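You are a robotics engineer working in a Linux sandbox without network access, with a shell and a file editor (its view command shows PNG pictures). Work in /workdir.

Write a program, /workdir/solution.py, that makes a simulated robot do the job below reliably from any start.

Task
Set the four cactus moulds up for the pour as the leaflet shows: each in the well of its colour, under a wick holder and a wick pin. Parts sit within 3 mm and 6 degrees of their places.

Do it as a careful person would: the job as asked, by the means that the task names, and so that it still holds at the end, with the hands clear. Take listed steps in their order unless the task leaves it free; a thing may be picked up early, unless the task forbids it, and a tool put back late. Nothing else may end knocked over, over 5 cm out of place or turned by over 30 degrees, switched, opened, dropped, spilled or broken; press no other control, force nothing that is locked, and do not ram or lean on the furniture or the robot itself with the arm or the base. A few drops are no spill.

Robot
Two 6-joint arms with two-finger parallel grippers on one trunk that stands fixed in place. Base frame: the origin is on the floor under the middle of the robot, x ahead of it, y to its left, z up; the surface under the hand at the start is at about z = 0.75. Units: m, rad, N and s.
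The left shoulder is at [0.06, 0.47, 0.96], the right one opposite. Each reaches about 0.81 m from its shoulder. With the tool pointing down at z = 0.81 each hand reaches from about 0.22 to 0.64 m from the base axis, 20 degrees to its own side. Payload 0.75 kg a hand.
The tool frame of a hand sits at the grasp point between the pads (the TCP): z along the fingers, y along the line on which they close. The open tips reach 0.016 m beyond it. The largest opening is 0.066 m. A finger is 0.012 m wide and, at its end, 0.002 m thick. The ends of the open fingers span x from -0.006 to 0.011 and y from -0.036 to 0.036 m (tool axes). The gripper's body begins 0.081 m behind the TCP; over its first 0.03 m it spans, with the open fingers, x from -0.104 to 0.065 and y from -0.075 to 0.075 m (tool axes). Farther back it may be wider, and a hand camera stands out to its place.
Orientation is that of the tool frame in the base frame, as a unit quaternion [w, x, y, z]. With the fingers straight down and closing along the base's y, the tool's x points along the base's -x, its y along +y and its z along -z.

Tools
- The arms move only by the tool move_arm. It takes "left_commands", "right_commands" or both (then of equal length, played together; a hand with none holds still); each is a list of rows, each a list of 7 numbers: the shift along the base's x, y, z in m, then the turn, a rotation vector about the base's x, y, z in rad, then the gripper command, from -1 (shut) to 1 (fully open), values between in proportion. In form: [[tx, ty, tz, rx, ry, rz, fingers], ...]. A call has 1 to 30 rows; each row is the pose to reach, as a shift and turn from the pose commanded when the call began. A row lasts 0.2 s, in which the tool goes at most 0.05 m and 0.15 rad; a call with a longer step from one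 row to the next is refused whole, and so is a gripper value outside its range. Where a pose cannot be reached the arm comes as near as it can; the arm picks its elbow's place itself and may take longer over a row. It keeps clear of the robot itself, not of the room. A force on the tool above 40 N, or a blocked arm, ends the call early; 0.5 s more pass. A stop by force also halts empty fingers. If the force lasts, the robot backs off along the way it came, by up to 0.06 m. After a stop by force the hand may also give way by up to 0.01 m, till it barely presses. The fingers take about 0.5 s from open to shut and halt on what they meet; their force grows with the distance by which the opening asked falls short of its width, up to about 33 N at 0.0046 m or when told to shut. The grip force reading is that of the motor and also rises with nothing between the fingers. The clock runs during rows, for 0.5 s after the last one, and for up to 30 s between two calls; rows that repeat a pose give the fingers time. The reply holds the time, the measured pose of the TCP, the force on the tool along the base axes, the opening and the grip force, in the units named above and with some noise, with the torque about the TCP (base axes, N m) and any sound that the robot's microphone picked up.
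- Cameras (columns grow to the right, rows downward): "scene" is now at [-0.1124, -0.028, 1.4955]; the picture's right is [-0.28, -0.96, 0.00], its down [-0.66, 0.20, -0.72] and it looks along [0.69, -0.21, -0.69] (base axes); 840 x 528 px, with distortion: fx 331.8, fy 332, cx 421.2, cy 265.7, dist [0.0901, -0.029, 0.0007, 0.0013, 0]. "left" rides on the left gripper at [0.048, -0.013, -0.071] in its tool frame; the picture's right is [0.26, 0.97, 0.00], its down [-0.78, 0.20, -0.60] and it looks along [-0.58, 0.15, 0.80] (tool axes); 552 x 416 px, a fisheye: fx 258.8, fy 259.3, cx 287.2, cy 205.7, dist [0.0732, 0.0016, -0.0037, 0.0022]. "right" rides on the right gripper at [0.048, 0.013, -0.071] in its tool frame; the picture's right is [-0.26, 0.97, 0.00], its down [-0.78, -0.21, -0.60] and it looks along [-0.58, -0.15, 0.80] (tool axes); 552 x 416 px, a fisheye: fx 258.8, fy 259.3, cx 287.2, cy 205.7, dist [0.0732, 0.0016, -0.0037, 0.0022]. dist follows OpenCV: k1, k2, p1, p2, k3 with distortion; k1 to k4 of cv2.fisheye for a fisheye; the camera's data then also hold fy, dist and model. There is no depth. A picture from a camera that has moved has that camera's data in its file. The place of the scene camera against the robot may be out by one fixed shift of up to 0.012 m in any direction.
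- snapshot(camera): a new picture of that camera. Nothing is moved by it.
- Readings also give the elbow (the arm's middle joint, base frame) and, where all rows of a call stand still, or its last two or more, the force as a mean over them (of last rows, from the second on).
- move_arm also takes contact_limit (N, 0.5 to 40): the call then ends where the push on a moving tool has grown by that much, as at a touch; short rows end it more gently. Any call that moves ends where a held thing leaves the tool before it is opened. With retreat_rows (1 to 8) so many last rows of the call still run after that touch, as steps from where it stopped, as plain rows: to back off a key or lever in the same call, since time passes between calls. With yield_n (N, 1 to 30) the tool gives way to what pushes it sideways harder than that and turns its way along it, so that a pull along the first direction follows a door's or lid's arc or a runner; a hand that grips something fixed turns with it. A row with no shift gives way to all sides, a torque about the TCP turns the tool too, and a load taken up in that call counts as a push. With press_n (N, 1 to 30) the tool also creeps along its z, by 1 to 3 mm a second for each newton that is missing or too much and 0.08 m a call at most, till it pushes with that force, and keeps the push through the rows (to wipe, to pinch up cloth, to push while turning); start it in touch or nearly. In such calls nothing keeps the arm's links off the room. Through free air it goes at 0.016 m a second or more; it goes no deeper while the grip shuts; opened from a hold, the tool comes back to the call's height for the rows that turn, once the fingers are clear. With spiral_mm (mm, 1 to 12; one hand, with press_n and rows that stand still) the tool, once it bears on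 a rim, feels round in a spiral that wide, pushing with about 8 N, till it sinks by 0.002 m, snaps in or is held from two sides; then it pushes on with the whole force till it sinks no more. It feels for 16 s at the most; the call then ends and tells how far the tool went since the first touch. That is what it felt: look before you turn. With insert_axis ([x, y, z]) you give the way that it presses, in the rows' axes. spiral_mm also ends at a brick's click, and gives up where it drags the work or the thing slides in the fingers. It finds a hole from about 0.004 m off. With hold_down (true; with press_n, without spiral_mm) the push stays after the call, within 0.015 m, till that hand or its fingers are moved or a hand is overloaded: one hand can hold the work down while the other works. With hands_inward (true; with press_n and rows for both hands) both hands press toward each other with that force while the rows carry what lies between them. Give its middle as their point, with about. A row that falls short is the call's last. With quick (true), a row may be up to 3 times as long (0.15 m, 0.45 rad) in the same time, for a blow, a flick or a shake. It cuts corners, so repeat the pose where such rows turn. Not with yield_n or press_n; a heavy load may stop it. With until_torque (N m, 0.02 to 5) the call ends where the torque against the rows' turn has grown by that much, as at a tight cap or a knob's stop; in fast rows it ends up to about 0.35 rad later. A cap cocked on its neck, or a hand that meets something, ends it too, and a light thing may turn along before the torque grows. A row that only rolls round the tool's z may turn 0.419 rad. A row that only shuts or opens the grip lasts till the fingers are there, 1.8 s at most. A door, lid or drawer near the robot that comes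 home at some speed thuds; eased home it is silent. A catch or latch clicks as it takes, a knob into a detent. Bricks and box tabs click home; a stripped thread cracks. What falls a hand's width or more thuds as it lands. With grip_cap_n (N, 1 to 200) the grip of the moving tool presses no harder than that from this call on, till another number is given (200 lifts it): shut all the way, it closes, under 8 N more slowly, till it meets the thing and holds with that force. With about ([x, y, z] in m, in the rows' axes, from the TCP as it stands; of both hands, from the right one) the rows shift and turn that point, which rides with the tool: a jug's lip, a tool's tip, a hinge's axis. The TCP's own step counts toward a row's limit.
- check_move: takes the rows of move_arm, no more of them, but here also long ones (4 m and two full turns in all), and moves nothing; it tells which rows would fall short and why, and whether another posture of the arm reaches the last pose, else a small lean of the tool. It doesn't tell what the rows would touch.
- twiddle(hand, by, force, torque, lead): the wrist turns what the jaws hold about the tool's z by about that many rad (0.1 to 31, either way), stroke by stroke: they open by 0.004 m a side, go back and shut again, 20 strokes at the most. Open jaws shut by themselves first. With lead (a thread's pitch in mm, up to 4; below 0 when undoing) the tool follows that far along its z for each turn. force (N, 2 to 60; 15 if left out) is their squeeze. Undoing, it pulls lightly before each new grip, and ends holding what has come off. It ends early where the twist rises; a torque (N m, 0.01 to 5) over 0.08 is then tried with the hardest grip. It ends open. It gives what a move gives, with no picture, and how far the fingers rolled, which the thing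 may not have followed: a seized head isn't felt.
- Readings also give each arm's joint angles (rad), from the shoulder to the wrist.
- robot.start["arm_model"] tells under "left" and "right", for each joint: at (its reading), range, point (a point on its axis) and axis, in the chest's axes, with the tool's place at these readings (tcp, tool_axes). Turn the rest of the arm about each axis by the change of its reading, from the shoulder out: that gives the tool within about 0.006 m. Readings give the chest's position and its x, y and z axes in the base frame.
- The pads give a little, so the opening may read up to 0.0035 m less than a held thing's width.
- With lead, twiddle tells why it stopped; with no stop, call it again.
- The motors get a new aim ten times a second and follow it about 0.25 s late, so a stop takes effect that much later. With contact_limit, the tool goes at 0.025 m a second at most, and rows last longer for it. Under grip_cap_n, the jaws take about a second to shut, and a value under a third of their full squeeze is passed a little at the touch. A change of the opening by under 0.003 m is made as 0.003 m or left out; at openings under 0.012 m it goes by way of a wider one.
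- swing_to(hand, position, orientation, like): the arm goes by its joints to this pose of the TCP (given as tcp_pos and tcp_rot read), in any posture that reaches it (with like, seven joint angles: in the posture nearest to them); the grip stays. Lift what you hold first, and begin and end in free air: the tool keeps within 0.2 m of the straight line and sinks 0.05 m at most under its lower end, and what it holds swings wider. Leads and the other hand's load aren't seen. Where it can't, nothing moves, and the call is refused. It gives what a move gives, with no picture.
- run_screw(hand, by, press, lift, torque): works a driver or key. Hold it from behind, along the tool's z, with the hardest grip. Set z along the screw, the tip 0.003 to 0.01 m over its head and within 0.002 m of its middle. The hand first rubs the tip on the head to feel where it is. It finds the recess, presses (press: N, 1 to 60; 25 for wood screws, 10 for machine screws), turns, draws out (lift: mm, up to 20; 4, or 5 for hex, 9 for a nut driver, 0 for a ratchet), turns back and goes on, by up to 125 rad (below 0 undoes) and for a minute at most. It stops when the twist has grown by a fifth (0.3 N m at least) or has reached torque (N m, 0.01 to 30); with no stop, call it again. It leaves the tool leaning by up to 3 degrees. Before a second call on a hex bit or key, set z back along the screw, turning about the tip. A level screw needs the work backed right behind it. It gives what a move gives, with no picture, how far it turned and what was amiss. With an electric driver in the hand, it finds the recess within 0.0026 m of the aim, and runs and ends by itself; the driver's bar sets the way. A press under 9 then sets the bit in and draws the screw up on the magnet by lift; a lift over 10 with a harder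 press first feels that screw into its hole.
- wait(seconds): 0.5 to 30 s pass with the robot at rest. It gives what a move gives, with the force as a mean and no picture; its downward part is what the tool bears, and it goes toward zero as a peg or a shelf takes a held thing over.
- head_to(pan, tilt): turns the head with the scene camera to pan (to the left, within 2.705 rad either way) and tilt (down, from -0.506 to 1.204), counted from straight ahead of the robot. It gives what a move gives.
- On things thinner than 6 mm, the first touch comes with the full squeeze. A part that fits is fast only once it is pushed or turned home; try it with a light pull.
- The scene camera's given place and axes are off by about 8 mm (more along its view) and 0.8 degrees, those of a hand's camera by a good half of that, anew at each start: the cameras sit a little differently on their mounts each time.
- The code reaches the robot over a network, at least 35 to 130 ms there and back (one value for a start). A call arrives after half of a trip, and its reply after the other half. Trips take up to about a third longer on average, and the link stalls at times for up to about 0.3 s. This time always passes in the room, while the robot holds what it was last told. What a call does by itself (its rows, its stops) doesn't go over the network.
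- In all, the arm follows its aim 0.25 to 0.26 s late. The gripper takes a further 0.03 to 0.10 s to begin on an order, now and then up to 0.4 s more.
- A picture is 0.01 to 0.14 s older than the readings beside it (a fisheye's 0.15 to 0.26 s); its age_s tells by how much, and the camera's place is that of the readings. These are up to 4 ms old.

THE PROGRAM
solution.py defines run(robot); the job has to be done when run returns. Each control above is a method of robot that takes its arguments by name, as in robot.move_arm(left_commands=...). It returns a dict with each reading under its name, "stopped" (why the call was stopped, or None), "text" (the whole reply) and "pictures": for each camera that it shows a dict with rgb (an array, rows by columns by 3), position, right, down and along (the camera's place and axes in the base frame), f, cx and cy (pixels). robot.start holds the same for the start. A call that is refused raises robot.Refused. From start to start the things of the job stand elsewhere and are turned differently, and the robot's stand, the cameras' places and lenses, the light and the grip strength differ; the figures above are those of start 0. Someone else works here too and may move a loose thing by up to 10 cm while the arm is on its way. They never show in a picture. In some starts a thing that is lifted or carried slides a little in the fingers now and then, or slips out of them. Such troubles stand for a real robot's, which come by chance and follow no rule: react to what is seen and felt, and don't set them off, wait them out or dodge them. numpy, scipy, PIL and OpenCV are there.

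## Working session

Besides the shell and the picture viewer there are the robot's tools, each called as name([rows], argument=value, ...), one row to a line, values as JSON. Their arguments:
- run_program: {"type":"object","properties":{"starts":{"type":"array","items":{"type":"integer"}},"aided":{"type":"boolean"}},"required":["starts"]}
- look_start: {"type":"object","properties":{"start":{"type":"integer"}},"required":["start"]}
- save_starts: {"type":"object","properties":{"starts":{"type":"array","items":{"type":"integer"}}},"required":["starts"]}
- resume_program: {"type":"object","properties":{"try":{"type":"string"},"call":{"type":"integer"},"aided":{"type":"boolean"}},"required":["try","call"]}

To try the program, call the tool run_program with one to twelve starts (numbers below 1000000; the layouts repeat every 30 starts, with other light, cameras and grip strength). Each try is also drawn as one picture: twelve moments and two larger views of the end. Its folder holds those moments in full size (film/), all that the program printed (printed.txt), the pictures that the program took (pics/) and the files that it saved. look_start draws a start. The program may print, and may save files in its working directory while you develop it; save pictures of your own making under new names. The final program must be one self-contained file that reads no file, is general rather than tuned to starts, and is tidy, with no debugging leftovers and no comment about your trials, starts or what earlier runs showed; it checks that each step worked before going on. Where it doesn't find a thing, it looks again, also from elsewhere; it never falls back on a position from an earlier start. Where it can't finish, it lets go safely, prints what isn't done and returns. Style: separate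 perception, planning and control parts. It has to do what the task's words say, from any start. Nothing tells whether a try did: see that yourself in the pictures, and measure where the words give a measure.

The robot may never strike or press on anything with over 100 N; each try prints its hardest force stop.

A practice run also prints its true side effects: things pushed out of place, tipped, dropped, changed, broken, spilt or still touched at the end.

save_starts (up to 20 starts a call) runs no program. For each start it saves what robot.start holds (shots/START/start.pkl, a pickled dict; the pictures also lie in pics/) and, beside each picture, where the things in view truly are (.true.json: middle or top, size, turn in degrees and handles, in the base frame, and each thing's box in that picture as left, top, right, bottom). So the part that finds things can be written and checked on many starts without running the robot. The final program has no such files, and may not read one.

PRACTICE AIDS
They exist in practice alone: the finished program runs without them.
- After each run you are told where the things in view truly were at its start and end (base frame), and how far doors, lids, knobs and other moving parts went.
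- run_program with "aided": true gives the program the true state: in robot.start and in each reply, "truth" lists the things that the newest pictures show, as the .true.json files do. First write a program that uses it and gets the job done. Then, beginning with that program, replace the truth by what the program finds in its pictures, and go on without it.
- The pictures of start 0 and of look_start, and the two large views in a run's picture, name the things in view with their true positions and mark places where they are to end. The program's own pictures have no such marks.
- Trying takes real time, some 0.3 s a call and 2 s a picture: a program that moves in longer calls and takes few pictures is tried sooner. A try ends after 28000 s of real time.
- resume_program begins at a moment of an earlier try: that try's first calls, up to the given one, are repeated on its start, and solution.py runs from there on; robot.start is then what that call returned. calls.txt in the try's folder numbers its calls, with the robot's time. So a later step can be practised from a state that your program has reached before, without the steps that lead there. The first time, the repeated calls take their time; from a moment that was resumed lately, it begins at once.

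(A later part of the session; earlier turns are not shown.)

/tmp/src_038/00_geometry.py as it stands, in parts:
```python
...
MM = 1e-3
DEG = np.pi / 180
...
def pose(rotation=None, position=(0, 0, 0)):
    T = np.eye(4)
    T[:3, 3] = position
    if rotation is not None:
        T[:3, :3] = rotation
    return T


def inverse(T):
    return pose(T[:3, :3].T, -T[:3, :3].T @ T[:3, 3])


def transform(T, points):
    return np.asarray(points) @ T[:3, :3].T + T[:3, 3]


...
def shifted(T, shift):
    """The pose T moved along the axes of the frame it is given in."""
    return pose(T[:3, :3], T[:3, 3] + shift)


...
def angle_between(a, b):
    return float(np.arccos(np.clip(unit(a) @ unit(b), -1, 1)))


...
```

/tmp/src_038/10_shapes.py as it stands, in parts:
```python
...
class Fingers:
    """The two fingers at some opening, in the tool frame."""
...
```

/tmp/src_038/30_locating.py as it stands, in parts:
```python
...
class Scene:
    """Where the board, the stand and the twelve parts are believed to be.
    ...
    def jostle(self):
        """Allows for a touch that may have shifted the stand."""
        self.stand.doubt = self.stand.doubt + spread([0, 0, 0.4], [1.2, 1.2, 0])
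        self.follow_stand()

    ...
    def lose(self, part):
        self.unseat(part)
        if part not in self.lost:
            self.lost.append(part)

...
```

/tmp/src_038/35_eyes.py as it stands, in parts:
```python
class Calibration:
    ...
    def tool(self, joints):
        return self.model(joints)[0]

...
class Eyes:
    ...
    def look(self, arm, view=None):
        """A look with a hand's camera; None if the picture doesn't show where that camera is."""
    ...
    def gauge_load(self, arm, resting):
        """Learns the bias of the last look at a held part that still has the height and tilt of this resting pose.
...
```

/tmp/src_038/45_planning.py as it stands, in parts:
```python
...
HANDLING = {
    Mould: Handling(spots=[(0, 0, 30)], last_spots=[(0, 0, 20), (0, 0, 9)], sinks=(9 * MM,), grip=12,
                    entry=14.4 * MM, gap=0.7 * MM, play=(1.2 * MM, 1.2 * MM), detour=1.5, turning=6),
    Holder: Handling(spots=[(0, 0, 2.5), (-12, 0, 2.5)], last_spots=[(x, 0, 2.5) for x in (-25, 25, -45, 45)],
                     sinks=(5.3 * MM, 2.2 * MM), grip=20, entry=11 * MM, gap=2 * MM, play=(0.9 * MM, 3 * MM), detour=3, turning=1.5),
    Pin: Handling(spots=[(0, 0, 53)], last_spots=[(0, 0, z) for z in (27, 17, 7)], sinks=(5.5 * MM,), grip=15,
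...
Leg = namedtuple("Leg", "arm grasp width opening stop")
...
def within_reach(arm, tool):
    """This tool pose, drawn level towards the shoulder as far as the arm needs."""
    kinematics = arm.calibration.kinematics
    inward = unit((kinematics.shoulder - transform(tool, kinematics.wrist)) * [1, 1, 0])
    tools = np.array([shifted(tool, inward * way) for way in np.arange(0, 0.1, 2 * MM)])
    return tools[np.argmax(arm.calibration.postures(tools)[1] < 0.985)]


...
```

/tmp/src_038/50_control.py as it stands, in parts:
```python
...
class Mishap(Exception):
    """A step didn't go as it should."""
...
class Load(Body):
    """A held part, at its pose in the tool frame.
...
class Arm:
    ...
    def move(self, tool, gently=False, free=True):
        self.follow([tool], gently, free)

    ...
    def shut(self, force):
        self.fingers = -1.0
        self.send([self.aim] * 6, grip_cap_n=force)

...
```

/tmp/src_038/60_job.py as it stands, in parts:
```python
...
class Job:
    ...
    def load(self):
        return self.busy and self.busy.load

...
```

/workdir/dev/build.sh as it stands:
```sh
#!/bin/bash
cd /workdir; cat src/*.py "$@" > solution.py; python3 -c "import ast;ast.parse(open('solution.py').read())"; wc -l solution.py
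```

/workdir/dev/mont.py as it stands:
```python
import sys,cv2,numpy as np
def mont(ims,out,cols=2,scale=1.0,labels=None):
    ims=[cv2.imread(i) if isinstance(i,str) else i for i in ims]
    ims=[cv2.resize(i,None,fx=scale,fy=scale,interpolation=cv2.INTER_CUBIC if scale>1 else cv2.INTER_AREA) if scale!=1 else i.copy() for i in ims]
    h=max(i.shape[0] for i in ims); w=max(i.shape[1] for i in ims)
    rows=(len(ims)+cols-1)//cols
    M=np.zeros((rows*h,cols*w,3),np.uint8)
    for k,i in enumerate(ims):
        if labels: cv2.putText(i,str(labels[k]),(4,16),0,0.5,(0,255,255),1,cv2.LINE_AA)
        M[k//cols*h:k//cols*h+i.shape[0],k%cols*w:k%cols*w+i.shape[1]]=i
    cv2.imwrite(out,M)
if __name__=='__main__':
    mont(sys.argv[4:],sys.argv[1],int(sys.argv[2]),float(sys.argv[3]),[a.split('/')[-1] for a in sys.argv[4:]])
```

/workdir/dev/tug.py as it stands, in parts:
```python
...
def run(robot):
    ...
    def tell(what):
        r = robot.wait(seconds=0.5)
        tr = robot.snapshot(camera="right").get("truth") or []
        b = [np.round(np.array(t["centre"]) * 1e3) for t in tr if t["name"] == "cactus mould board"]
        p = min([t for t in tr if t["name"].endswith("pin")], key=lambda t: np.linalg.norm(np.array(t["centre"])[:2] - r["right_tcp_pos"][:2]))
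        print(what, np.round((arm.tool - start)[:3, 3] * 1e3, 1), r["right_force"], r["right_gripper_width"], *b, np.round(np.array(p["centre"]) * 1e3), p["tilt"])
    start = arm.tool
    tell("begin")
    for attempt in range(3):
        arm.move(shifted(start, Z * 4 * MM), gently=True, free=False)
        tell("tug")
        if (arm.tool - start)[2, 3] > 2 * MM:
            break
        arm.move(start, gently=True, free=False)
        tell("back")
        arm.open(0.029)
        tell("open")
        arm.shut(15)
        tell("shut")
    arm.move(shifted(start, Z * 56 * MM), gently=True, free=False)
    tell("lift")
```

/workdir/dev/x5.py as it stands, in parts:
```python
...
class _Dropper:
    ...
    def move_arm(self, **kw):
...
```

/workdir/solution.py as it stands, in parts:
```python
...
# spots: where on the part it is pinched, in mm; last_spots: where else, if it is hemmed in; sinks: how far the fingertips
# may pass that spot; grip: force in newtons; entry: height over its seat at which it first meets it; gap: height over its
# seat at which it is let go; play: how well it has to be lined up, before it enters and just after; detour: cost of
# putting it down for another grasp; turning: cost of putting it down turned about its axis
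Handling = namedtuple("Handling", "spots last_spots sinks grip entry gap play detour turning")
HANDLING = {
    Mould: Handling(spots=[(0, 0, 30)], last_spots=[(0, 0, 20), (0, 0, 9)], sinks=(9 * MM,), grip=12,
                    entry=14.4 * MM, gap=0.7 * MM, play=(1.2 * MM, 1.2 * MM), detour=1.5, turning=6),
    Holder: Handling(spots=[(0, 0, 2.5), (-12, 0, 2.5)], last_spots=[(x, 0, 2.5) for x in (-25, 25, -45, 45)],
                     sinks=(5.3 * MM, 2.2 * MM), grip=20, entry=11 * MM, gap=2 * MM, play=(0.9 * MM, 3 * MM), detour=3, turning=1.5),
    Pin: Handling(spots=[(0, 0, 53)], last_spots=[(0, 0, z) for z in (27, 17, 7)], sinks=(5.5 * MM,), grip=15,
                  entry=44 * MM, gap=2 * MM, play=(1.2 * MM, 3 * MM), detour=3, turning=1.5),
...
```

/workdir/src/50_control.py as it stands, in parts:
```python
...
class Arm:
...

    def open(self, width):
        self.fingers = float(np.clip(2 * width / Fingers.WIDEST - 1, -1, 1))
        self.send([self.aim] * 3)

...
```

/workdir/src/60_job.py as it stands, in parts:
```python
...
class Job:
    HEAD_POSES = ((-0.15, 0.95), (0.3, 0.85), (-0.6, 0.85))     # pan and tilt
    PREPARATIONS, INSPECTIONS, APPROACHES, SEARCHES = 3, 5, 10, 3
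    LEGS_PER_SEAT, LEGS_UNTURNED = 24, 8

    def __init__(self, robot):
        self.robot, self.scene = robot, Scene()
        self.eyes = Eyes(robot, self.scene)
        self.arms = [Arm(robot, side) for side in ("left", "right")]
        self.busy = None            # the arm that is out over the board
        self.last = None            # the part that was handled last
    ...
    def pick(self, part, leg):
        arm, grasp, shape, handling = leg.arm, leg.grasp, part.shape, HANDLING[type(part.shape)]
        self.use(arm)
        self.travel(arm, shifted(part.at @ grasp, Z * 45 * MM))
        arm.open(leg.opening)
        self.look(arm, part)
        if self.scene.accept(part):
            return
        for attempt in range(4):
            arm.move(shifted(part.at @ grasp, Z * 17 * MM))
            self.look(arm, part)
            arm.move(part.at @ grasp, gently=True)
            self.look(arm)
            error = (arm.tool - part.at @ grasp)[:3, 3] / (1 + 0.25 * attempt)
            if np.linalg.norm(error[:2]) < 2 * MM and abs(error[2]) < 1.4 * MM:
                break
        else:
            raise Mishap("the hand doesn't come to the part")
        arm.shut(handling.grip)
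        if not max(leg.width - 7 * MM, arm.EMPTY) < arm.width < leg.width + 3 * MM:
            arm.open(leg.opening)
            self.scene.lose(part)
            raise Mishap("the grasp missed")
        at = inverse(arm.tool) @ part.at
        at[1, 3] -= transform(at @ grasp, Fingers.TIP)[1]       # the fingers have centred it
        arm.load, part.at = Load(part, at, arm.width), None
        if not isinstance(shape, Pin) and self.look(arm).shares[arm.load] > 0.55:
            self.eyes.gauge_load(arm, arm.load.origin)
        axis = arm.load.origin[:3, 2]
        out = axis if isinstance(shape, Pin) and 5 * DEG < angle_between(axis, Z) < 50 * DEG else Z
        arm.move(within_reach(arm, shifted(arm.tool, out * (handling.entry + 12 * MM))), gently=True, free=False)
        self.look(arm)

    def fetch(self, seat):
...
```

```bash
cd /workdir && cp -r src /tmp/src_038b && python3 - <<'EOF'
import glob
def sub(prefix,old,new):
    f=glob.glob(f'/workdir/src/{prefix}*')[0]; s=open(f).read(); assert s.count(old)==1,(s.count(old),old); open(f,'w').write(s.replace(old,new))
sub('50','''    def open(self, width):
''','''    def tug(self, way):
        """Tells whether what the fingers hold follows a short pull that way; if it doesn't, the hand goes back."""
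        start = self.tool
        self.move(shifted(start, way * 5 * MM), gently=True, free=False)
        follows = (self.tool - start)[:3, 3] @ way > 2 * MM
        if not follows:
            self.move(start, gently=True, free=False)
        return follows

    def open(self, width):
''')
sub('60','''        arm.shut(handling.grip)
        if not max(leg.width - 7 * MM, arm.EMPTY) < arm.width < leg.width + 3 * MM:
            arm.open(leg.opening)
            self.scene.lose(part)
            raise Mishap("the grasp missed")
        at = inverse(arm.tool) @ part.at
        at[1, 3] -= transform(at @ grasp, Fingers.TIP)[1]       # the fingers have centred it
        arm.load, part.at = Load(part, at, arm.width), None
        if not isinstance(shape, Pin) and self.look(arm).shares[arm.load] > 0.55:
            self.eyes.gauge_load(arm, arm.load.origin)
        axis = arm.load.origin[:3, 2]
        out = axis if isinstance(shape, Pin) and 5 * DEG < angle_between(axis, Z) < 50 * DEG else Z
        arm.move(within_reach(arm, shifted(arm.tool, out * (handling.entry + 12 * MM))), gently=True, free=False)
        self.look(arm)
''','''        axis = part.at[:3, 2]
        out = axis if isinstance(shape, Pin) and 5 * DEG < angle_between(axis, Z) < 50 * DEG else Z
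        self.grip(part, leg)
        if isinstance(shape, Pin):
            self.loosen(part, leg, out)
        elif self.look(arm).shares[arm.load] > 0.55:
            self.eyes.gauge_load(arm, arm.load.origin)
        arm.move(within_reach(arm, shifted(arm.tool, out * (HANDLING[type(shape)].entry + 12 * MM))), gently=True, free=False)
        self.look(arm)

    def grip(self, part, leg):
        """Shuts the fingers on a part, which becomes the arm's load."""
        arm = leg.arm
        arm.shut(HANDLING[type(part.shape)].grip)
        if not max(leg.width - 7 * MM, arm.EMPTY) < arm.width < leg.width + 3 * MM:
            arm.open(leg.opening)
            self.scene.lose(part)
            raise Mishap("the grasp missed")
        at = inverse(arm.tool) @ part.at
        at[1, 3] -= transform(at @ leg.grasp, Fingers.TIP)[1]       # the fingers have centred it
        arm.load, part.at = Load(part, at, arm.width), None

    def loosen(self, pin, leg, out):
        """Lets a pin go and grips it anew while it sticks in its hole, since a long pull would drag the board along."""
        arm = leg.arm
        for _ in range(self.TUGS):
            if arm.tug(out):
                return
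            print("a pin sticks in its hole")
            pin.at, arm.load = arm.load.origin, None
            arm.open(leg.opening)
            self.scene.jostle()
            self.grip(pin, leg)
''')
sub('60','arm, grasp, shape, handling = leg.arm, leg.grasp, part.shape, HANDLING[type(part.shape)]','arm, grasp, shape = leg.arm, leg.grasp, part.shape')
sub('60','PREPARATIONS, INSPECTIONS, APPROACHES, SEARCHES = 3, 5, 10, 3','PREPARATIONS, INSPECTIONS, APPROACHES, SEARCHES, TUGS = 3, 5, 10, 3, 4')
EOF
python3 - <<'EOF'
s=open('/workdir/dev/tug.py').read()
a=s.index('    for attempt in range(3):'); b=s.index('    arm.move(shifted(start, Z * 56')
s=s[:a]+'''    job = Job.__new__(Job)
    job.scene = Scene()
    job.scene.jostle = lambda: tell("opened")
    pin = job.scene.parts[-1]
    pin.at = pose(None, arm.tool[:3, 3] - Z * 0.06)
    leg = Leg(arm, inverse(pin.at) @ arm.tool, 14 * MM, 29 * MM, None)
    arm.load, pin.at = Load(pin, inverse(arm.tool) @ pin.at, arm.width), None
    job.loosen(pin, leg, Z)
    tell("loose")
'''+s[b:]
open('/workdir/dev/tug.py','w').write(s)
EOF
dev/build.sh dev/tug.py; grep -n "def follow_stand" -A12 src/30*; grep -n "def within_reach" -A10 src/45*
```

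```text
2290 solution.py
294:    def follow_stand(self):
295-        """Seated parts go where the stand goes."""
296-        for seat, part in self.seated.items():
297-            part.at = self.stand.at @ self.on_stand[seat]
298-            part.doubt = reframed(self.stand.doubt, inverse(self.on_stand[seat])) + spread(0.3, 0.3)
299-
300-    def jostle(self):
301-        """Allows for a touch that may have shifted the stand."""
302-        self.stand.doubt = self.stand.doubt + spread([0, 0, 0.4], [1.2, 1.2, 0])
303-        self.follow_stand()
304-
305-    def unseat(self, part):
306-        self.seated = {seat: other for seat, other in self.seated.items() if other is not part}
202:def within_reach(arm, tool):
203-    """This tool pose, drawn level towards the shoulder as far as the arm needs."""
204-    kinematics = arm.calibration.kinematics
205-    inward = unit((kinematics.shoulder - transform(tool, kinematics.wrist)) * [1, 1, 0])
206-    tools = np.array([shifted(tool, inward * way) for way in np.arange(0, 0.1, 2 * MM)])
207-    return tools[np.argmax(arm.calibration.postures(tools)[1] < 0.985)]
208-
209-
210-def clearance(scene, arm, joints):
211-    """The margin to keep on the way to this posture; wider while the arm is little known or something is lost."""
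212-    return 14 * MM + 1.5 * np.sqrt(np.linalg.eigvalsh(arm.calibration.tool_doubt(joints)[3:, 3:])[-1]) + 30 * MM * bool(scene.lost)
```

resume_program(try="040_start2046", call=493, aided=true)

```text
start 2046: the program crashed; ended at 817 s after 17 calls; force stops 0; side effects: none; picture: runs/046_start2046/film.png
truly, at the start (base frame, m): pink cactus mould middle [0.515, 0.185, 0.779], turned -90.0 degrees; three-hole wick holder middle [0.515, -0.33, 0.773], turned -90.0 degrees; wick pin middle [0.385, -0.29, 0.792], turned -90.0 degrees; blue cactus mould middle [0.415, 0.185, 0.779], turned -90.0 degrees; three-hole wick holder middle [0.515, -0.37, 0.773], turned -90.0 degrees; wick pin middle [0.385, -0.34, 0.792], turned -90.0 degrees; yellow cactus mould middle [0.515, 0.097, 0.779], turned -90.0 degrees; three-hole wick holder middle [0.515, -0.41, 0.773], turned -90.0 degrees; wick pin middle [0.385, -0.39, 0.792], turned -90.0 degrees; purple cactus mould middle [0.415, 0.097, 0.779], turned -90.0 degrees; three-hole wick holder middle [0.515, -0.45, 0.773], turned -90.0 degrees; wick pin middle [0.385, -0.44, 0.792], turned -90.0 degrees; cactus mould board middle [0.455, -0.12, 0.778], turned -90.0 degrees; mould stand middle [0.515, -0.12, 0.789], turned -90.0 degrees; kitchen scale tare button middle [0.639, -0.03, 0.769], slid to -0.0 (shut 0.0, open 0.002); seven-cup succulent mould middle [0.661, -0.163, 0.836], turned -80.0 degrees
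truly, at the end (base frame, m): pink cactus mould middle [0.51, -0.001, 0.787], turned -92.0 degrees; three-hole wick holder middle [0.509, -0.001, 0.81], turned -92.0 degrees; wick pin middle [0.509, -0.001, 0.799], turned -94.0 degrees; blue cactus mould middle [0.506, -0.081, 0.787], turned -92.0 degrees; three-hole wick holder middle [0.506, -0.08, 0.81], turned -92.0 degrees; wick pin middle [0.507, -0.08, 0.799], turned -92.0 degrees; yellow cactus mould middle [0.504, -0.161, 0.787], turned -92.0 degrees; three-hole wick holder middle [0.504, -0.16, 0.81], turned -92.0 degrees; wick pin middle [0.505, -0.16, 0.799], turned -101.0 degrees; purple cactus mould middle [0.5, -0.241, 0.787], turned -91.0 degrees; three-hole wick holder middle [0.501, -0.24, 0.81], turned -92.0 degrees; wick pin middle [0.372, -0.443, 0.793], turned -79.0 degrees; cactus mould board middle [0.447, -0.121, 0.778], turned -91.0 degrees; flat daisy mould middle [0.673, -0.561, 0.755], turned -77.0 degrees; pink heart mould middle [0.684, -0.341, 0.756], turned -87.0 degrees; small flower mould middle [0.635, -0.633, 0.756], turned -65.0 degrees
truly, parts that move: kitchen scale tare button slides from 0 (shut) to 2 (open) mm: -0 at the start, -0 to -0 on the way, -0 at the end
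begin [0. 0. 0.] [-1.2, -0.8, 2.8] 0.0133 [ 455. -120.  778.] [ 386. -441.  792.] 3
a pin sticks in its hole
opened [-0.6 -0.2  0.7] [1.0, -1.1, -1.4] 0.0289 [ 454. -120.  778.] [ 384. -441.  792.] 2
a pin sticks in its hole
opened [1.4 2.1 1.8] [0.8, 0.4, -1.2] 0.0289 [ 453. -119.  778.] [ 383. -441.  792.] 2
Traceback (most recent call last):
  File "solution.py", line 2287, in run
    job.loosen(pin, leg, Z)
    ~~~~~~~~~~^^^^^^^^^^^^^
  File "solution.py", line 2067, in loosen
    if arm.tug(out):
       ~~~~~~~^^^^^
  File "solution.py", line 1837, in tug
    self.move(shifted(start, way * 5 * MM), gently=True, free=False)
    ~~~~~~~~~^^^^^^^^^^^^^^^^^^^^^^^^^^^^^^^^^^^^^^^^^^^^^^^^^^^^^^^
  File "solution.py", line 1832, in move
    self.follow([tool], gently, free)
    ~~~~~~~~~~~^^^^^^^^^^^^^^^^^^^^^^
  File "solution.py", line 1818, in follow
    self.send(self.evened(aims) + aims[-1:] * 2, **({"contact_limit": 30} if gently else {}))
    ~~~~~~~~~^^^^^^^^^^^^^^^^^^^^^^^^^^^^^^^^^^^^^^^^^^^^^^^^^^^^^^^^^^^^^^^^^^^^^^^^^^^^^^^^
  File "solution.py", line 1796, in send
    raise Mishap(f"the {self.side} arm stopped: {reply['stopped']}")
<run_path>.Mishap: the right arm stopped: stopped in row 5 (right hand): the force on the tool changed by as much as was asked; the commanded pose now lies on the row's line, as far along as the tool got
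```

resume_program(try="037_start774", call=532, aided=true)

```text
start 774: the program ran to its end; ended at 854 s after 21 calls; force stops 0; side effects: wick pin is still touched; picture: runs/047_start774/film.png
truly, at the start (base frame, m): pink cactus mould middle [0.465, 0.235, 0.779], turned -90.0 degrees; three-hole wick holder middle [0.465, -0.28, 0.773], turned -90.0 degrees; wick pin middle [0.335, -0.24, 0.792], turned -90.0 degrees; blue cactus mould middle [0.365, 0.235, 0.779], turned -90.0 degrees; three-hole wick holder middle [0.465, -0.32, 0.773], turned -90.0 degrees; wick pin middle [0.335, -0.29, 0.792], turned -90.0 degrees; yellow cactus mould middle [0.465, 0.147, 0.779], turned -90.0 degrees; three-hole wick holder middle [0.465, -0.36, 0.773], turned -90.0 degrees; wick pin middle [0.335, -0.34, 0.792], turned -90.0 degrees; purple cactus mould middle [0.365, 0.147, 0.779], turned -90.0 degrees; three-hole wick holder middle [0.465, -0.4, 0.773], turned -90.0 degrees; wick pin middle [0.335, -0.39, 0.792], turned -90.0 degrees; cactus mould board middle [0.405, -0.07, 0.778], turned -90.0 degrees; mould stand middle [0.465, -0.07, 0.789], turned -90.0 degrees; brown mailer box middle [0.602, 0.35, 0.763], turned -88.0 degrees; seven-cup succulent mould middle [0.611, -0.113, 0.836], turned -80.0 degrees
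truly, at the end (base frame, m): pink cactus mould middle [0.462, 0.05, 0.787], turned -91.0 degrees; three-hole wick holder middle [0.463, 0.049, 0.81], turned -91.0 degrees; wick pin middle [0.463, 0.049, 0.799], turned -90.0 degrees; blue cactus mould middle [0.462, -0.031, 0.787], turned -91.0 degrees; three-hole wick holder middle [0.462, -0.03, 0.81], turned -91.0 degrees; wick pin middle [0.332, -0.292, 0.847], turned -89.0 degrees; yellow cactus mould middle [0.462, -0.11, 0.787], turned -91.0 degrees; three-hole wick holder middle [0.461, -0.11, 0.81], turned -91.0 degrees; wick pin middle [0.329, -0.339, 0.792], turned -91.0 degrees; purple cactus mould middle [0.46, -0.19, 0.787], turned -90.0 degrees; three-hole wick holder middle [0.461, -0.19, 0.81], turned -91.0 degrees; wick pin middle [0.328, -0.389, 0.792], turned -91.0 degrees; cactus mould board middle [0.401, -0.07, 0.778], turned -91.0 degrees; mould stand middle [0.462, -0.071, 0.789], turned -91.0 degrees; pink heart mould middle [0.634, -0.291, 0.756], turned -87.0 degrees; seven-cup succulent mould middle [0.611, -0.113, 0.836], turned -80.0 degrees
begin [0. 0. 0.] [1.3, -0.6, 3.8] 0.0129 [405. -70. 778.] [ 336. -292.  792.] 2
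a pin sticks in its hole
opened [-1.9  0.2  0.5] [-0.6, 0.0, -0.7] 0.0287 [403. -70. 778.] [ 333. -291.  792.] 2
a pin sticks in its hole
opened [-2.9  2.4  1.8] [1.0, 0.2, -0.6] 0.029 [401. -70. 778.] [ 330. -289.  792.] 0
loose [-3.9  4.1  6.2] [0.5, 1.4, -1.7] 0.0126 [401. -70. 778.] [ 329. -290.  796.] 0
lift [-0.5  1.  56.5] [-0.4, -0.1, -2.3] 0.0126 [401. -70. 778.] [ 332. -292.  847.] 0
```

```bash
cd /workdir && cp /tmp/src_038b/*.py src/ && cat src/*.py | md5sum && cat > dev/shutprobe.py <<'EOF'
import numpy as np
STEPS = %s
def run(robot):
    for fingers, cap, rows in STEPS:
        r = robot.move_arm(right_commands=[[0, 0, 0, 0, 0, 0, fingers]] * rows, **({"grip_cap_n": cap} if cap else {}))
        tr = robot.snapshot(camera="right").get("truth") or []
        p = min([t for t in tr if t["name"].endswith("pin")], key=lambda t: np.linalg.norm(np.array(t["centre"])[:2] - r["right_tcp_pos"][:2]))
        print(fingers, cap, r["right_tcp_pos"], r["right_force"], r["right_gripper_width"], np.round(np.array(p["centre"]) * 1e3), p["tilt"])
EOF
python3 -c "open('solution.py','w').write(open('dev/shutprobe.py').read() % '[(-0.12, 0, 1), (-1.0, 15, 6)]')"
```

```text
5ec1b24c5e402f08e1b581de40c70ee3  -
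```

resume_program(try="040_start2046", call=492, aided=true)

```text
start 2046: the program ran to its end; ended at 795 s after 4 calls; force stops 0; side effects: wick pin is still touched; picture: runs/048_start2046/film.png
truly, at the start (base frame, m): pink cactus mould middle [0.515, 0.185, 0.779], turned -90.0 degrees; three-hole wick holder middle [0.515, -0.33, 0.773], turned -90.0 degrees; wick pin middle [0.385, -0.29, 0.792], turned -90.0 degrees; blue cactus mould middle [0.415, 0.185, 0.779], turned -90.0 degrees; three-hole wick holder middle [0.515, -0.37, 0.773], turned -90.0 degrees; wick pin middle [0.385, -0.34, 0.792], turned -90.0 degrees; yellow cactus mould middle [0.515, 0.097, 0.779], turned -90.0 degrees; three-hole wick holder middle [0.515, -0.41, 0.773], turned -90.0 degrees; wick pin middle [0.385, -0.39, 0.792], turned -90.0 degrees; purple cactus mould middle [0.415, 0.097, 0.779], turned -90.0 degrees; three-hole wick holder middle [0.515, -0.45, 0.773], turned -90.0 degrees; wick pin middle [0.385, -0.44, 0.792], turned -90.0 degrees; cactus mould board middle [0.455, -0.12, 0.778], turned -90.0 degrees; mould stand middle [0.515, -0.12, 0.789], turned -90.0 degrees; kitchen scale tare button middle [0.639, -0.03, 0.769], slid to -0.0 (shut 0.0, open 0.002); seven-cup succulent mould middle [0.661, -0.163, 0.836], turned -80.0 degrees
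truly, at the end (base frame, m): pink cactus mould middle [0.516, 0.0, 0.787], turned -90.0 degrees; three-hole wick holder middle [0.514, 0.0, 0.81], turned -90.0 degrees; wick pin middle [0.515, 0.0, 0.799], turned -91.0 degrees; blue cactus mould middle [0.515, -0.08, 0.787], turned -90.0 degrees; three-hole wick holder middle [0.515, -0.08, 0.81], turned -90.0 degrees; wick pin middle [0.515, -0.08, 0.799], turned -90.0 degrees; yellow cactus mould middle [0.516, -0.16, 0.787], turned -90.0 degrees; three-hole wick holder middle [0.515, -0.16, 0.81], turned -90.0 degrees; wick pin middle [0.515, -0.16, 0.799], turned -99.0 degrees; purple cactus mould middle [0.515, -0.24, 0.787], turned -90.0 degrees; three-hole wick holder middle [0.516, -0.24, 0.81], turned -90.0 degrees; wick pin middle [0.384, -0.439, 0.792], turned -87.0 degrees; cactus mould board middle [0.455, -0.12, 0.778], turned -90.0 degrees; flat daisy mould middle [0.673, -0.561, 0.755], turned -77.0 degrees; pink heart mould middle [0.684, -0.341, 0.756], turned -87.0 degrees; small flower mould middle [0.635, -0.633, 0.756], turned -65.0 degrees
truly, parts that move: kitchen scale tare button slides from 0 (shut) to 2 (open) mm: -0 at the start, -0 to -0 on the way, -0 at the end; tool case lid turns from 0 (shut) to 100 (open) degrees: -0 at the start, -0 to -0 on the way, -0 at the end
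-0.12 0 [0.3852, -0.4398, 0.826] [0.2, 0.3, 1.2] 0.0289 [ 385. -440.  792.] 0
-1.0 15 [0.3855, -0.4395, 0.8256] [1.5, 1.0, -0.1] 0.0133 [ 384. -439.  792.] 3
```

```bash
cd /workdir && ls runs/048_start2046/pics | grep png; python3 - <<'EOF'
import cv2,sys,glob,json
sys.path.insert(0,'/workdir/dev')
from mont import mont
F=[f for f in sorted(glob.glob('/workdir/runs/048_start2046/pics/*right.png'))][-2:]+sorted(glob.glob('/workdir/runs/045_start2046/pics/*right.png'))[-11:][:1]
ims=[cv2.resize(cv2.imread(f)[120:260,210:360],None,fx=3,fy=3,interpolation=cv2.INTER_CUBIC) for f in F]
mont(ims,'/workdir/v/a.png',3,1,[f[-30:] for f in F])
print(open(F[0][:-4]+'.json').read()[:400])
EOF
```

```text
544_right.png
546_right.png
548_right.png
{"position": [0.3296, -0.4573, 0.8891], "right": [-0.2466, 0.9677, 0.0516], "down": [0.7011, 0.1414, 0.6989], "along": [0.6691, 0.2086, -0.7133], "f": 258.8, "cx": 287.2, "cy": 205.7, "fy": 259.3, "dist": [0.0732, 0.0016, -0.0037, 0.0022], "model": "fisheye", "age_s": 0.192}
```

View /workdir/v/a.png

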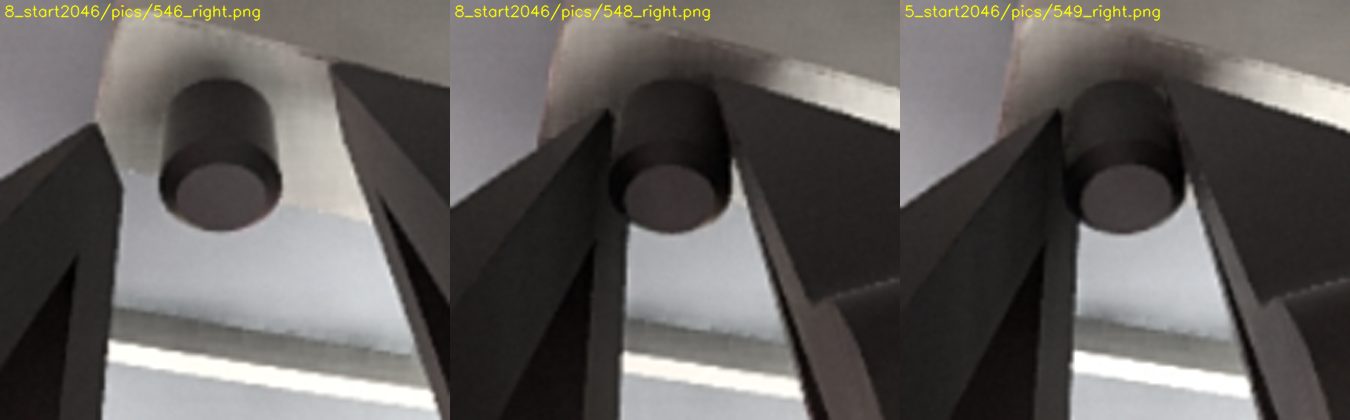

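```bash
cd /workdir && cat > dev/shutprobe.py <<'EOF'
import numpy as np
PLANS = %s
def run(robot):
    def step(fingers, cap, rows):
        r = robot.move_arm(right_commands=[[0, 0, 0, 0, 0, 0, fingers]] * rows, **({"grip_cap_n": cap} if cap else {}))
        p = min([t for t in r["truth"] if t["name"].endswith("pin")], key=lambda t: np.linalg.norm(np.array(t["centre"])[:2] - r["right_tcp_pos"][:2]))
        return "%%.1f/%%d(%%d,%%d)" %% (r["right_gripper_width"] * 1e3, p["tilt"], *np.round((np.array(p["centre"])[:2] - [0.385, -0.44]) * 1e3))
    robot.snapshot(camera="right")
    for caps in PLANS:
        print(caps, *[step(-1.0, cap, 6) for cap in caps], "open", step(-0.12, 0, 3))
EOF
python3 -c "open('solution.py','w').write(open('dev/shutprobe.py').read() % '[(5,15)]*8+[(15,)]*8')"
```

```text
(no output)
```

resume_program(try="040_start2046", call=492, aided=true)

```text
start 2046: the program ran to its end; ended at 872 s after 41 calls; force stops 0; side effects: none; picture: runs/049_start2046/film.png
truly, at the start (base frame, m): pink cactus mould middle [0.515, 0.185, 0.779], turned -90.0 degrees; three-hole wick holder middle [0.515, -0.33, 0.773], turned -90.0 degrees; wick pin middle [0.385, -0.29, 0.792], turned -90.0 degrees; blue cactus mould middle [0.415, 0.185, 0.779], turned -90.0 degrees; three-hole wick holder middle [0.515, -0.37, 0.773], turned -90.0 degrees; wick pin middle [0.385, -0.34, 0.792], turned -90.0 degrees; yellow cactus mould middle [0.515, 0.097, 0.779], turned -90.0 degrees; three-hole wick holder middle [0.515, -0.41, 0.773], turned -90.0 degrees; wick pin middle [0.385, -0.39, 0.792], turned -90.0 degrees; purple cactus mould middle [0.415, 0.097, 0.779], turned -90.0 degrees; three-hole wick holder middle [0.515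, -0.45, 0.773], turned -90.0 degrees; wick pin middle [0.385, -0.44, 0.792], turned -90.0 degrees; cactus mould board middle [0.455, -0.12, 0.778], turned -90.0 degrees; mould stand middle [0.515, -0.12, 0.789], turned -90.0 degrees; kitchen scale tare button middle [0.639, -0.03, 0.769], slid to -0.0 (shut 0.0, open 0.002); seven-cup succulent mould middle [0.661, -0.163, 0.836], turned -80.0 degrees
truly, at the end (base frame, m): pink cactus mould middle [0.516, 0.0, 0.787], turned -90.0 degrees; three-hole wick holder middle [0.514, 0.0, 0.81], turned -90.0 degrees; wick pin middle [0.515, 0.0, 0.799], turned -91.0 degrees; blue cactus mould middle [0.515, -0.08, 0.787], turned -90.0 degrees; three-hole wick holder middle [0.515, -0.08, 0.81], turned -90.0 degrees; wick pin middle [0.515, -0.08, 0.799], turned -90.0 degrees; yellow cactus mould middle [0.516, -0.16, 0.787], turned -90.0 degrees; three-hole wick holder middle [0.515, -0.16, 0.81], turned -90.0 degrees; wick pin middle [0.515, -0.16, 0.799], turned -99.0 degrees; purple cactus mould middle [0.515, -0.24, 0.787], turned -90.0 degrees; three-hole wick holder middle [0.516, -0.24, 0.81], turned -90.0 degrees; wick pin middle [0.385, -0.439, 0.792], turned -101.0 degrees; cactus mould board middle [0.455, -0.12, 0.778], turned -90.0 degrees; flat daisy mould middle [0.673, -0.561, 0.755], turned -77.0 degrees; pink heart mould middle [0.684, -0.341, 0.756], turned -87.0 degrees; small flower mould middle [0.635, -0.633, 0.756], turned -65.0 degrees
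truly, parts that move: kitchen scale tare button slides from 0 (shut) to 2 (open) mm: -0 at the start, -0 to -0 on the way, -0 at the end
(5, 15) 13.3/0(0,0) 12.9/0(0,0) open 28.9/0(0,0)
(5, 15) 13.3/0(0,0) 12.9/0(0,0) open 28.9/0(0,0)
(5, 15) 13.3/1(0,0) 12.9/1(0,0) open 28.9/0(0,0)
(5, 15) 13.3/1(0,0) 12.9/1(0,0) open 28.9/0(-1,0)
(5, 15) 13.3/0(0,0) 12.9/0(0,0) open 28.9/0(0,0)
(5, 15) 13.3/0(0,0) 12.9/0(0,0) open 28.9/0(0,0)
(5, 15) 13.3/1(0,0) 12.9/1(0,0) open 28.9/0(0,0)
(5, 15) 13.3/0(0,0) 12.9/0(0,1) open 28.9/0(0,1)
(15,) 12.9/0(0,0) open 28.9/0(0,0)
(15,) 12.9/0(0,0) open 28.9/0(0,0)
(15,) 12.9/0(1,0) open 28.9/0(1,0)
(15,) 12.6/0(0,0) open 28.6/0(0,1)
(15,) 12.9/1(-1,0) open 28.9/0(0,0)
(15,) 12.9/1(1,0) open 28.9/0(0,1)
(15,) 12.6/0(0,1) open 28.6/0(0,1)
(15,) 12.9/1(0,1) open 28.9/0(0,1)
```

```bash
cd /workdir && cat > dev/shutprobe2.py <<'EOF'
import numpy as np, os
def run(robot):
    n = int(open("/workdir/probe_count").read()) if os.path.exists("/workdir/probe_count") else -1
    print(n)
EOF
mk(){ python3 - "$1" "$2" <<'EOF'
import sys
s=open('/workdir/dev/shutprobe.py').read() % sys.argv[1]
s=s.replace('    robot.snapshot(camera="right")','    robot.wait(seconds=%s)\n    robot.snapshot(camera="right")'%sys.argv[2])
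open('/workdir/solution.py','w').write(s)
EOF
}; declare -f mk > dev/mk.sh; rm dev/shutprobe2.py; mk '[(15,)]' 1.3
```

```text
(no output)
```

resume_program(try="040_start2046", call=492, aided=true)

```text
start 2046: the program ran to its end; ended at 797 s after 4 calls; force stops 0; side effects: none; picture: runs/050_start2046/film.png
truly, at the start (base frame, m): pink cactus mould middle [0.515, 0.185, 0.779], turned -90.0 degrees; three-hole wick holder middle [0.515, -0.33, 0.773], turned -90.0 degrees; wick pin middle [0.385, -0.29, 0.792], turned -90.0 degrees; blue cactus mould middle [0.415, 0.185, 0.779], turned -90.0 degrees; three-hole wick holder middle [0.515, -0.37, 0.773], turned -90.0 degrees; wick pin middle [0.385, -0.34, 0.792], turned -90.0 degrees; yellow cactus mould middle [0.515, 0.097, 0.779], turned -90.0 degrees; three-hole wick holder middle [0.515, -0.41, 0.773], turned -90.0 degrees; wick pin middle [0.385, -0.39, 0.792], turned -90.0 degrees; purple cactus mould middle [0.415, 0.097, 0.779], turned -90.0 degrees; three-hole wick holder middle [0.515, -0.45, 0.773], turned -90.0 degrees; wick pin middle [0.385, -0.44, 0.792], turned -90.0 degrees; cactus mould board middle [0.455, -0.12, 0.778], turned -90.0 degrees; mould stand middle [0.515, -0.12, 0.789], turned -90.0 degrees; kitchen scale tare button middle [0.639, -0.03, 0.769], slid to -0.0 (shut 0.0, open 0.002); seven-cup succulent mould middle [0.661, -0.163, 0.836], turned -80.0 degrees
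truly, at the end (base frame, m): pink cactus mould middle [0.516, 0.0, 0.787], turned -90.0 degrees; three-hole wick holder middle [0.514, 0.0, 0.81], turned -90.0 degrees; wick pin middle [0.515, 0.0, 0.799], turned -91.0 degrees; blue cactus mould middle [0.515, -0.08, 0.787], turned -90.0 degrees; three-hole wick holder middle [0.515, -0.08, 0.81], turned -90.0 degrees; wick pin middle [0.515, -0.08, 0.799], turned -90.0 degrees; yellow cactus mould middle [0.516, -0.16, 0.787], turned -90.0 degrees; three-hole wick holder middle [0.515, -0.16, 0.81], turned -90.0 degrees; wick pin middle [0.515, -0.16, 0.799], turned -99.0 degrees; purple cactus mould middle [0.514, -0.24, 0.787], turned -90.0 degrees; three-hole wick holder middle [0.516, -0.24, 0.81], turned -90.0 degrees; wick pin middle [0.384, -0.439, 0.792], turned -83.0 degrees; cactus mould board middle [0.455, -0.12, 0.778], turned -90.0 degrees; flat daisy mould middle [0.673, -0.561, 0.755], turned -77.0 degrees; pink heart mould middle [0.684, -0.341, 0.756], turned -87.0 degrees; small flower mould middle [0.635, -0.633, 0.756], turned -65.0 degrees
truly, parts that move: kitchen scale tare button slides from 0 (shut) to 2 (open) mm: -0 at the start, -0 to -0 on the way, -0 at the end
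(15,) 13.3/2(-1,1) open 29.2/2(-1,1)
```

```bash
cd /workdir && . dev/mk.sh && mk '[(5,15)]' 1.3
```

```text
(no output)
```

resume_program(try="040_start2046", call=492, aided=true)

```text
start 2046: the program ran to its end; ended at 799 s after 5 calls; force stops 0; side effects: none; picture: runs/051_start2046/film.png
truly, at the start (base frame, m): pink cactus mould middle [0.515, 0.185, 0.779], turned -90.0 degrees; three-hole wick holder middle [0.515, -0.33, 0.773], turned -90.0 degrees; wick pin middle [0.385, -0.29, 0.792], turned -90.0 degrees; blue cactus mould middle [0.415, 0.185, 0.779], turned -90.0 degrees; three-hole wick holder middle [0.515, -0.37, 0.773], turned -90.0 degrees; wick pin middle [0.385, -0.34, 0.792], turned -90.0 degrees; yellow cactus mould middle [0.515, 0.097, 0.779], turned -90.0 degrees; three-hole wick holder middle [0.515, -0.41, 0.773], turned -90.0 degrees; wick pin middle [0.385, -0.39, 0.792], turned -90.0 degrees; purple cactus mould middle [0.415, 0.097, 0.779], turned -90.0 degrees; three-hole wick holder middle [0.515, -0.45, 0.773], turned -90.0 degrees; wick pin middle [0.385, -0.44, 0.792], turned -90.0 degrees; cactus mould board middle [0.455, -0.12, 0.778], turned -90.0 degrees; mould stand middle [0.515, -0.12, 0.789], turned -90.0 degrees; kitchen scale tare button middle [0.639, -0.03, 0.769], slid to -0.0 (shut 0.0, open 0.002); seven-cup succulent mould middle [0.661, -0.163, 0.836], turned -80.0 degrees
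truly, at the end (base frame, m): pink cactus mould middle [0.516, 0.0, 0.787], turned -90.0 degrees; three-hole wick holder middle [0.514, 0.0, 0.81], turned -90.0 degrees; wick pin middle [0.515, 0.0, 0.799], turned -91.0 degrees; blue cactus mould middle [0.515, -0.08, 0.787], turned -90.0 degrees; three-hole wick holder middle [0.515, -0.08, 0.81], turned -90.0 degrees; wick pin middle [0.515, -0.08, 0.799], turned -90.0 degrees; yellow cactus mould middle [0.516, -0.16, 0.787], turned -90.0 degrees; three-hole wick holder middle [0.515, -0.16, 0.81], turned -90.0 degrees; wick pin middle [0.515, -0.16, 0.799], turned -99.0 degrees; purple cactus mould middle [0.515, -0.24, 0.787], turned -90.0 degrees; three-hole wick holder middle [0.516, -0.24, 0.81], turned -90.0 degrees; wick pin middle [0.385, -0.44, 0.792], turned -90.0 degrees; cactus mould board middle [0.455, -0.12, 0.778], turned -90.0 degrees; flat daisy mould middle [0.673, -0.561, 0.755], turned -77.0 degrees; pink heart mould middle [0.684, -0.341, 0.756], turned -87.0 degrees; small flower mould middle [0.635, -0.633, 0.756], turned -65.0 degrees
truly, parts that move: kitchen scale tare button slides from 0 (shut) to 2 (open) mm: -0 at the start, -0 to -0 on the way, -0 at the end
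(5, 15) 13.3/0(0,0) 12.9/0(0,0) open 28.9/0(0,0)
```

```bash
cd /workdir && . dev/mk.sh && sed -i 's/\[0.385, -0.44\]/[0.335, -0.29]/' dev/shutprobe.py && mk '[(15,)]' 1.3
```

```text
(no output)
```

resume_program(try="037_start774", call=531, aided=true)

```text
start 774: the program ran to its end; ended at 830 s after 4 calls; force stops 0; side effects: none; picture: runs/052_start774/film.png
truly, at the start (base frame, m): pink cactus mould middle [0.465, 0.235, 0.779], turned -90.0 degrees; three-hole wick holder middle [0.465, -0.28, 0.773], turned -90.0 degrees; wick pin middle [0.335, -0.24, 0.792], turned -90.0 degrees; blue cactus mould middle [0.365, 0.235, 0.779], turned -90.0 degrees; three-hole wick holder middle [0.465, -0.32, 0.773], turned -90.0 degrees; wick pin middle [0.335, -0.29, 0.792], turned -90.0 degrees; yellow cactus mould middle [0.465, 0.147, 0.779], turned -90.0 degrees; three-hole wick holder middle [0.465, -0.36, 0.773], turned -90.0 degrees; wick pin middle [0.335, -0.34, 0.792], turned -90.0 degrees; purple cactus mould middle [0.365, 0.147, 0.779], turned -90.0 degrees; three-hole wick holder middle [0.465, -0.4, 0.773], turned -90.0 degrees; wick pin middle [0.335, -0.39, 0.792], turned -90.0 degrees; cactus mould board middle [0.405, -0.07, 0.778], turned -90.0 degrees; mould stand middle [0.465, -0.07, 0.789], turned -90.0 degrees; brown mailer box middle [0.602, 0.35, 0.763], turned -88.0 degrees; seven-cup succulent mould middle [0.611, -0.113, 0.836], turned -80.0 degrees
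truly, at the end (base frame, m): pink cactus mould middle [0.465, 0.05, 0.787], turned -91.0 degrees; three-hole wick holder middle [0.466, 0.049, 0.81], turned -90.0 degrees; wick pin middle [0.465, 0.049, 0.799], turned -90.0 degrees; blue cactus mould middle [0.465, -0.031, 0.787], turned -90.0 degrees; three-hole wick holder middle [0.465, -0.03, 0.81], turned -90.0 degrees; wick pin middle [0.335, -0.29, 0.792], turned -91.0 degrees; yellow cactus mould middle [0.466, -0.11, 0.787], turned -90.0 degrees; three-hole wick holder middle [0.465, -0.11, 0.81], turned -90.0 degrees; wick pin middle [0.335, -0.34, 0.792], turned -90.0 degrees; purple cactus mould middle [0.465, -0.19, 0.787], turned -90.0 degrees; three-hole wick holder middle [0.466, -0.19, 0.81], turned -90.0 degrees; wick pin middle [0.335, -0.39, 0.792], turned -90.0 degrees; cactus mould board middle [0.405, -0.07, 0.778], turned -90.0 degrees; mould stand middle [0.465, -0.07, 0.789], turned -90.0 degrees; pink heart mould middle [0.634, -0.291, 0.756], turned -87.0 degrees; seven-cup succulent mould middle [0.611, -0.113, 0.836], turned -80.0 degrees
truly, parts that move: kitchen scale tare button slides from 0 (shut) to 2 (open) mm: -0 at the start, -0 to -0 on the way, -0 at the end; tool case lid turns from 0 (shut) to 100 (open) degrees: -0 at the start, -0 to -0 on the way, -0 at the end
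(15,) 12.6/0(0,0) open 28.7/0(0,0)
```

```bash
cd /workdir && . dev/mk.sh && mk '[(5,15)]' 1.3
```

```text
(no output)
```

resume_program(try="037_start774", call=531, aided=true)

```text
start 774: the program ran to its end; ended at 833 s after 5 calls; force stops 0; side effects: none; picture: runs/053_start774/film.png
truly, at the start (base frame, m): pink cactus mould middle [0.465, 0.235, 0.779], turned -90.0 degrees; three-hole wick holder middle [0.465, -0.28, 0.773], turned -90.0 degrees; wick pin middle [0.335, -0.24, 0.792], turned -90.0 degrees; blue cactus mould middle [0.365, 0.235, 0.779], turned -90.0 degrees; three-hole wick holder middle [0.465, -0.32, 0.773], turned -90.0 degrees; wick pin middle [0.335, -0.29, 0.792], turned -90.0 degrees; yellow cactus mould middle [0.465, 0.147, 0.779], turned -90.0 degrees; three-hole wick holder middle [0.465, -0.36, 0.773], turned -90.0 degrees; wick pin middle [0.335, -0.34, 0.792], turned -90.0 degrees; purple cactus mould middle [0.365, 0.147, 0.779], turned -90.0 degrees; three-hole wick holder middle [0.465, -0.4, 0.773], turned -90.0 degrees; wick pin middle [0.335, -0.39, 0.792], turned -90.0 degrees; cactus mould board middle [0.405, -0.07, 0.778], turned -90.0 degrees; mould stand middle [0.465, -0.07, 0.789], turned -90.0 degrees; brown mailer box middle [0.602, 0.35, 0.763], turned -88.0 degrees; seven-cup succulent mould middle [0.611, -0.113, 0.836], turned -80.0 degrees
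truly, at the end (base frame, m): pink cactus mould middle [0.465, 0.05, 0.787], turned -91.0 degrees; three-hole wick holder middle [0.466, 0.049, 0.81], turned -90.0 degrees; wick pin middle [0.465, 0.049, 0.799], turned -90.0 degrees; blue cactus mould middle [0.465, -0.031, 0.787], turned -90.0 degrees; three-hole wick holder middle [0.465, -0.03, 0.81], turned -90.0 degrees; wick pin middle [0.335, -0.29, 0.792], turned -90.0 degrees; yellow cactus mould middle [0.466, -0.11, 0.787], turned -90.0 degrees; three-hole wick holder middle [0.465, -0.11, 0.81], turned -90.0 degrees; wick pin middle [0.335, -0.34, 0.792], turned -90.0 degrees; purple cactus mould middle [0.465, -0.19, 0.787], turned -90.0 degrees; three-hole wick holder middle [0.466, -0.19, 0.81], turned -90.0 degrees; wick pin middle [0.335, -0.39, 0.792], turned -90.0 degrees; cactus mould board middle [0.405, -0.07, 0.778], turned -90.0 degrees; mould stand middle [0.465, -0.07, 0.789], turned -90.0 degrees; pink heart mould middle [0.634, -0.291, 0.756], turned -87.0 degrees; seven-cup succulent mould middle [0.611, -0.113, 0.836], turned -80.0 degrees
(5, 15) 12.9/0(0,0) 12.6/0(0,0) open 28.7/0(0,0)
```

```bash
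cd /workdir && python3 - <<'EOF'
import glob
def sub(prefix,old,new):
    f=glob.glob(f'/workdir/src/{prefix}*')[0]; s=open(f).read(); assert s.count(old)==1,(s.count(old),old); open(f,'w').write(s.replace(old,new))
sub('45','''# may pass that spot; grip: force in newtons; entry: height over its seat at which it first meets it; gap: height over its
# seat at which it is let go; play: how well it has to be lined up, before it enters and just after; detour: cost of
# putting it down for another grasp; turning: cost of putting it down turned about its axis
Handling = namedtuple("Handling", "spots last_spots sinks grip entry gap play detour turning")''',
'''# may pass that spot; grips: forces in newtons, one after the other (a sudden grip can wedge a pin in its hole);
# entry: height over its seat at which it first meets it; gap: height over its seat at which it is let go; play: how well
# it has to be lined up, before it enters and just after; detour: cost of putting it down for another grasp; turning: cost
# of putting it down turned about its axis
Handling = namedtuple("Handling", "spots last_spots sinks grips entry gap play detour turning")''')
sub('45','grip=12,','grips=(12,),')
sub('45','grip=20,','grips=(20,),')
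sub('45','grip=15,','grips=(5, 15),')
sub('60','''        arm.shut(handling.grip)
''','''        for force in handling.grips:
            arm.shut(force)
''')
EOF
dev/build.sh; diff /tmp/final_038.py solution.py; grep -n "\.grip\b" solution.py; python3 -m pyflakes solution.py 2>&1 | head; md5sum solution.py; cp solution.py /tmp/final_054.py
```

```text
2229 solution.py
1464,1467c1464,1468
< # may pass that spot; grip: force in newtons; entry: height over its seat at which it first meets it; gap: height over its
< # seat at which it is let go; play: how well it has to be lined up, before it enters and just after; detour: cost of
< # putting it down for another grasp; turning: cost of putting it down turned about its axis
< Handling = namedtuple("Handling", "spots last_spots sinks grip entry gap play detour turning")
---
> # may pass that spot; grips: forces in newtons, one after the other (a sudden grip can wedge a pin in its hole);
> # entry: height over its seat at which it first meets it; gap: height over its seat at which it is let go; play: how well
> # it has to be lined up, before it enters and just after; detour: cost of putting it down for another grasp; turning: cost
> # of putting it down turned about its axis
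> Handling = namedtuple("Handling", "spots last_spots sinks grips entry gap play detour turning")
1469c1470
<     Mould: Handling(spots=[(0, 0, 30)], last_spots=[(0, 0, 20), (0, 0, 9)], sinks=(9 * MM,), grip=12,
---
>     Mould: Handling(spots=[(0, 0, 30)], last_spots=[(0, 0, 20), (0, 0, 9)], sinks=(9 * MM,), grips=(12,),
1472,1473c1473,1474
<                      sinks=(5.3 * MM, 2.2 * MM), grip=20, entry=11 * MM, gap=2 * MM, play=(0.9 * MM, 3 * MM), detour=3, turning=1.5),
<     Pin: Handling(spots=[(0, 0, 53)], last_spots=[(0, 0, z) for z in (27, 17, 7)], sinks=(5.5 * MM,), grip=15,
---
>                      sinks=(5.3 * MM, 2.2 * MM), grips=(20,), entry=11 * MM, gap=2 * MM, play=(0.9 * MM, 3 * MM), detour=3, turning=1.5),
>     Pin: Handling(spots=[(0, 0, 53)], last_spots=[(0, 0, z) for z in (27, 17, 7)], sinks=(5.5 * MM,), grips=(5, 15),
2032c2033,2034
<         arm.shut(handling.grip)
---
>         for force in handling.grips:
>             arm.shut(force)
python3.13: No module named pyflakes
18b9256b3c051ab45b45f40930d6fa13  solution.py
```

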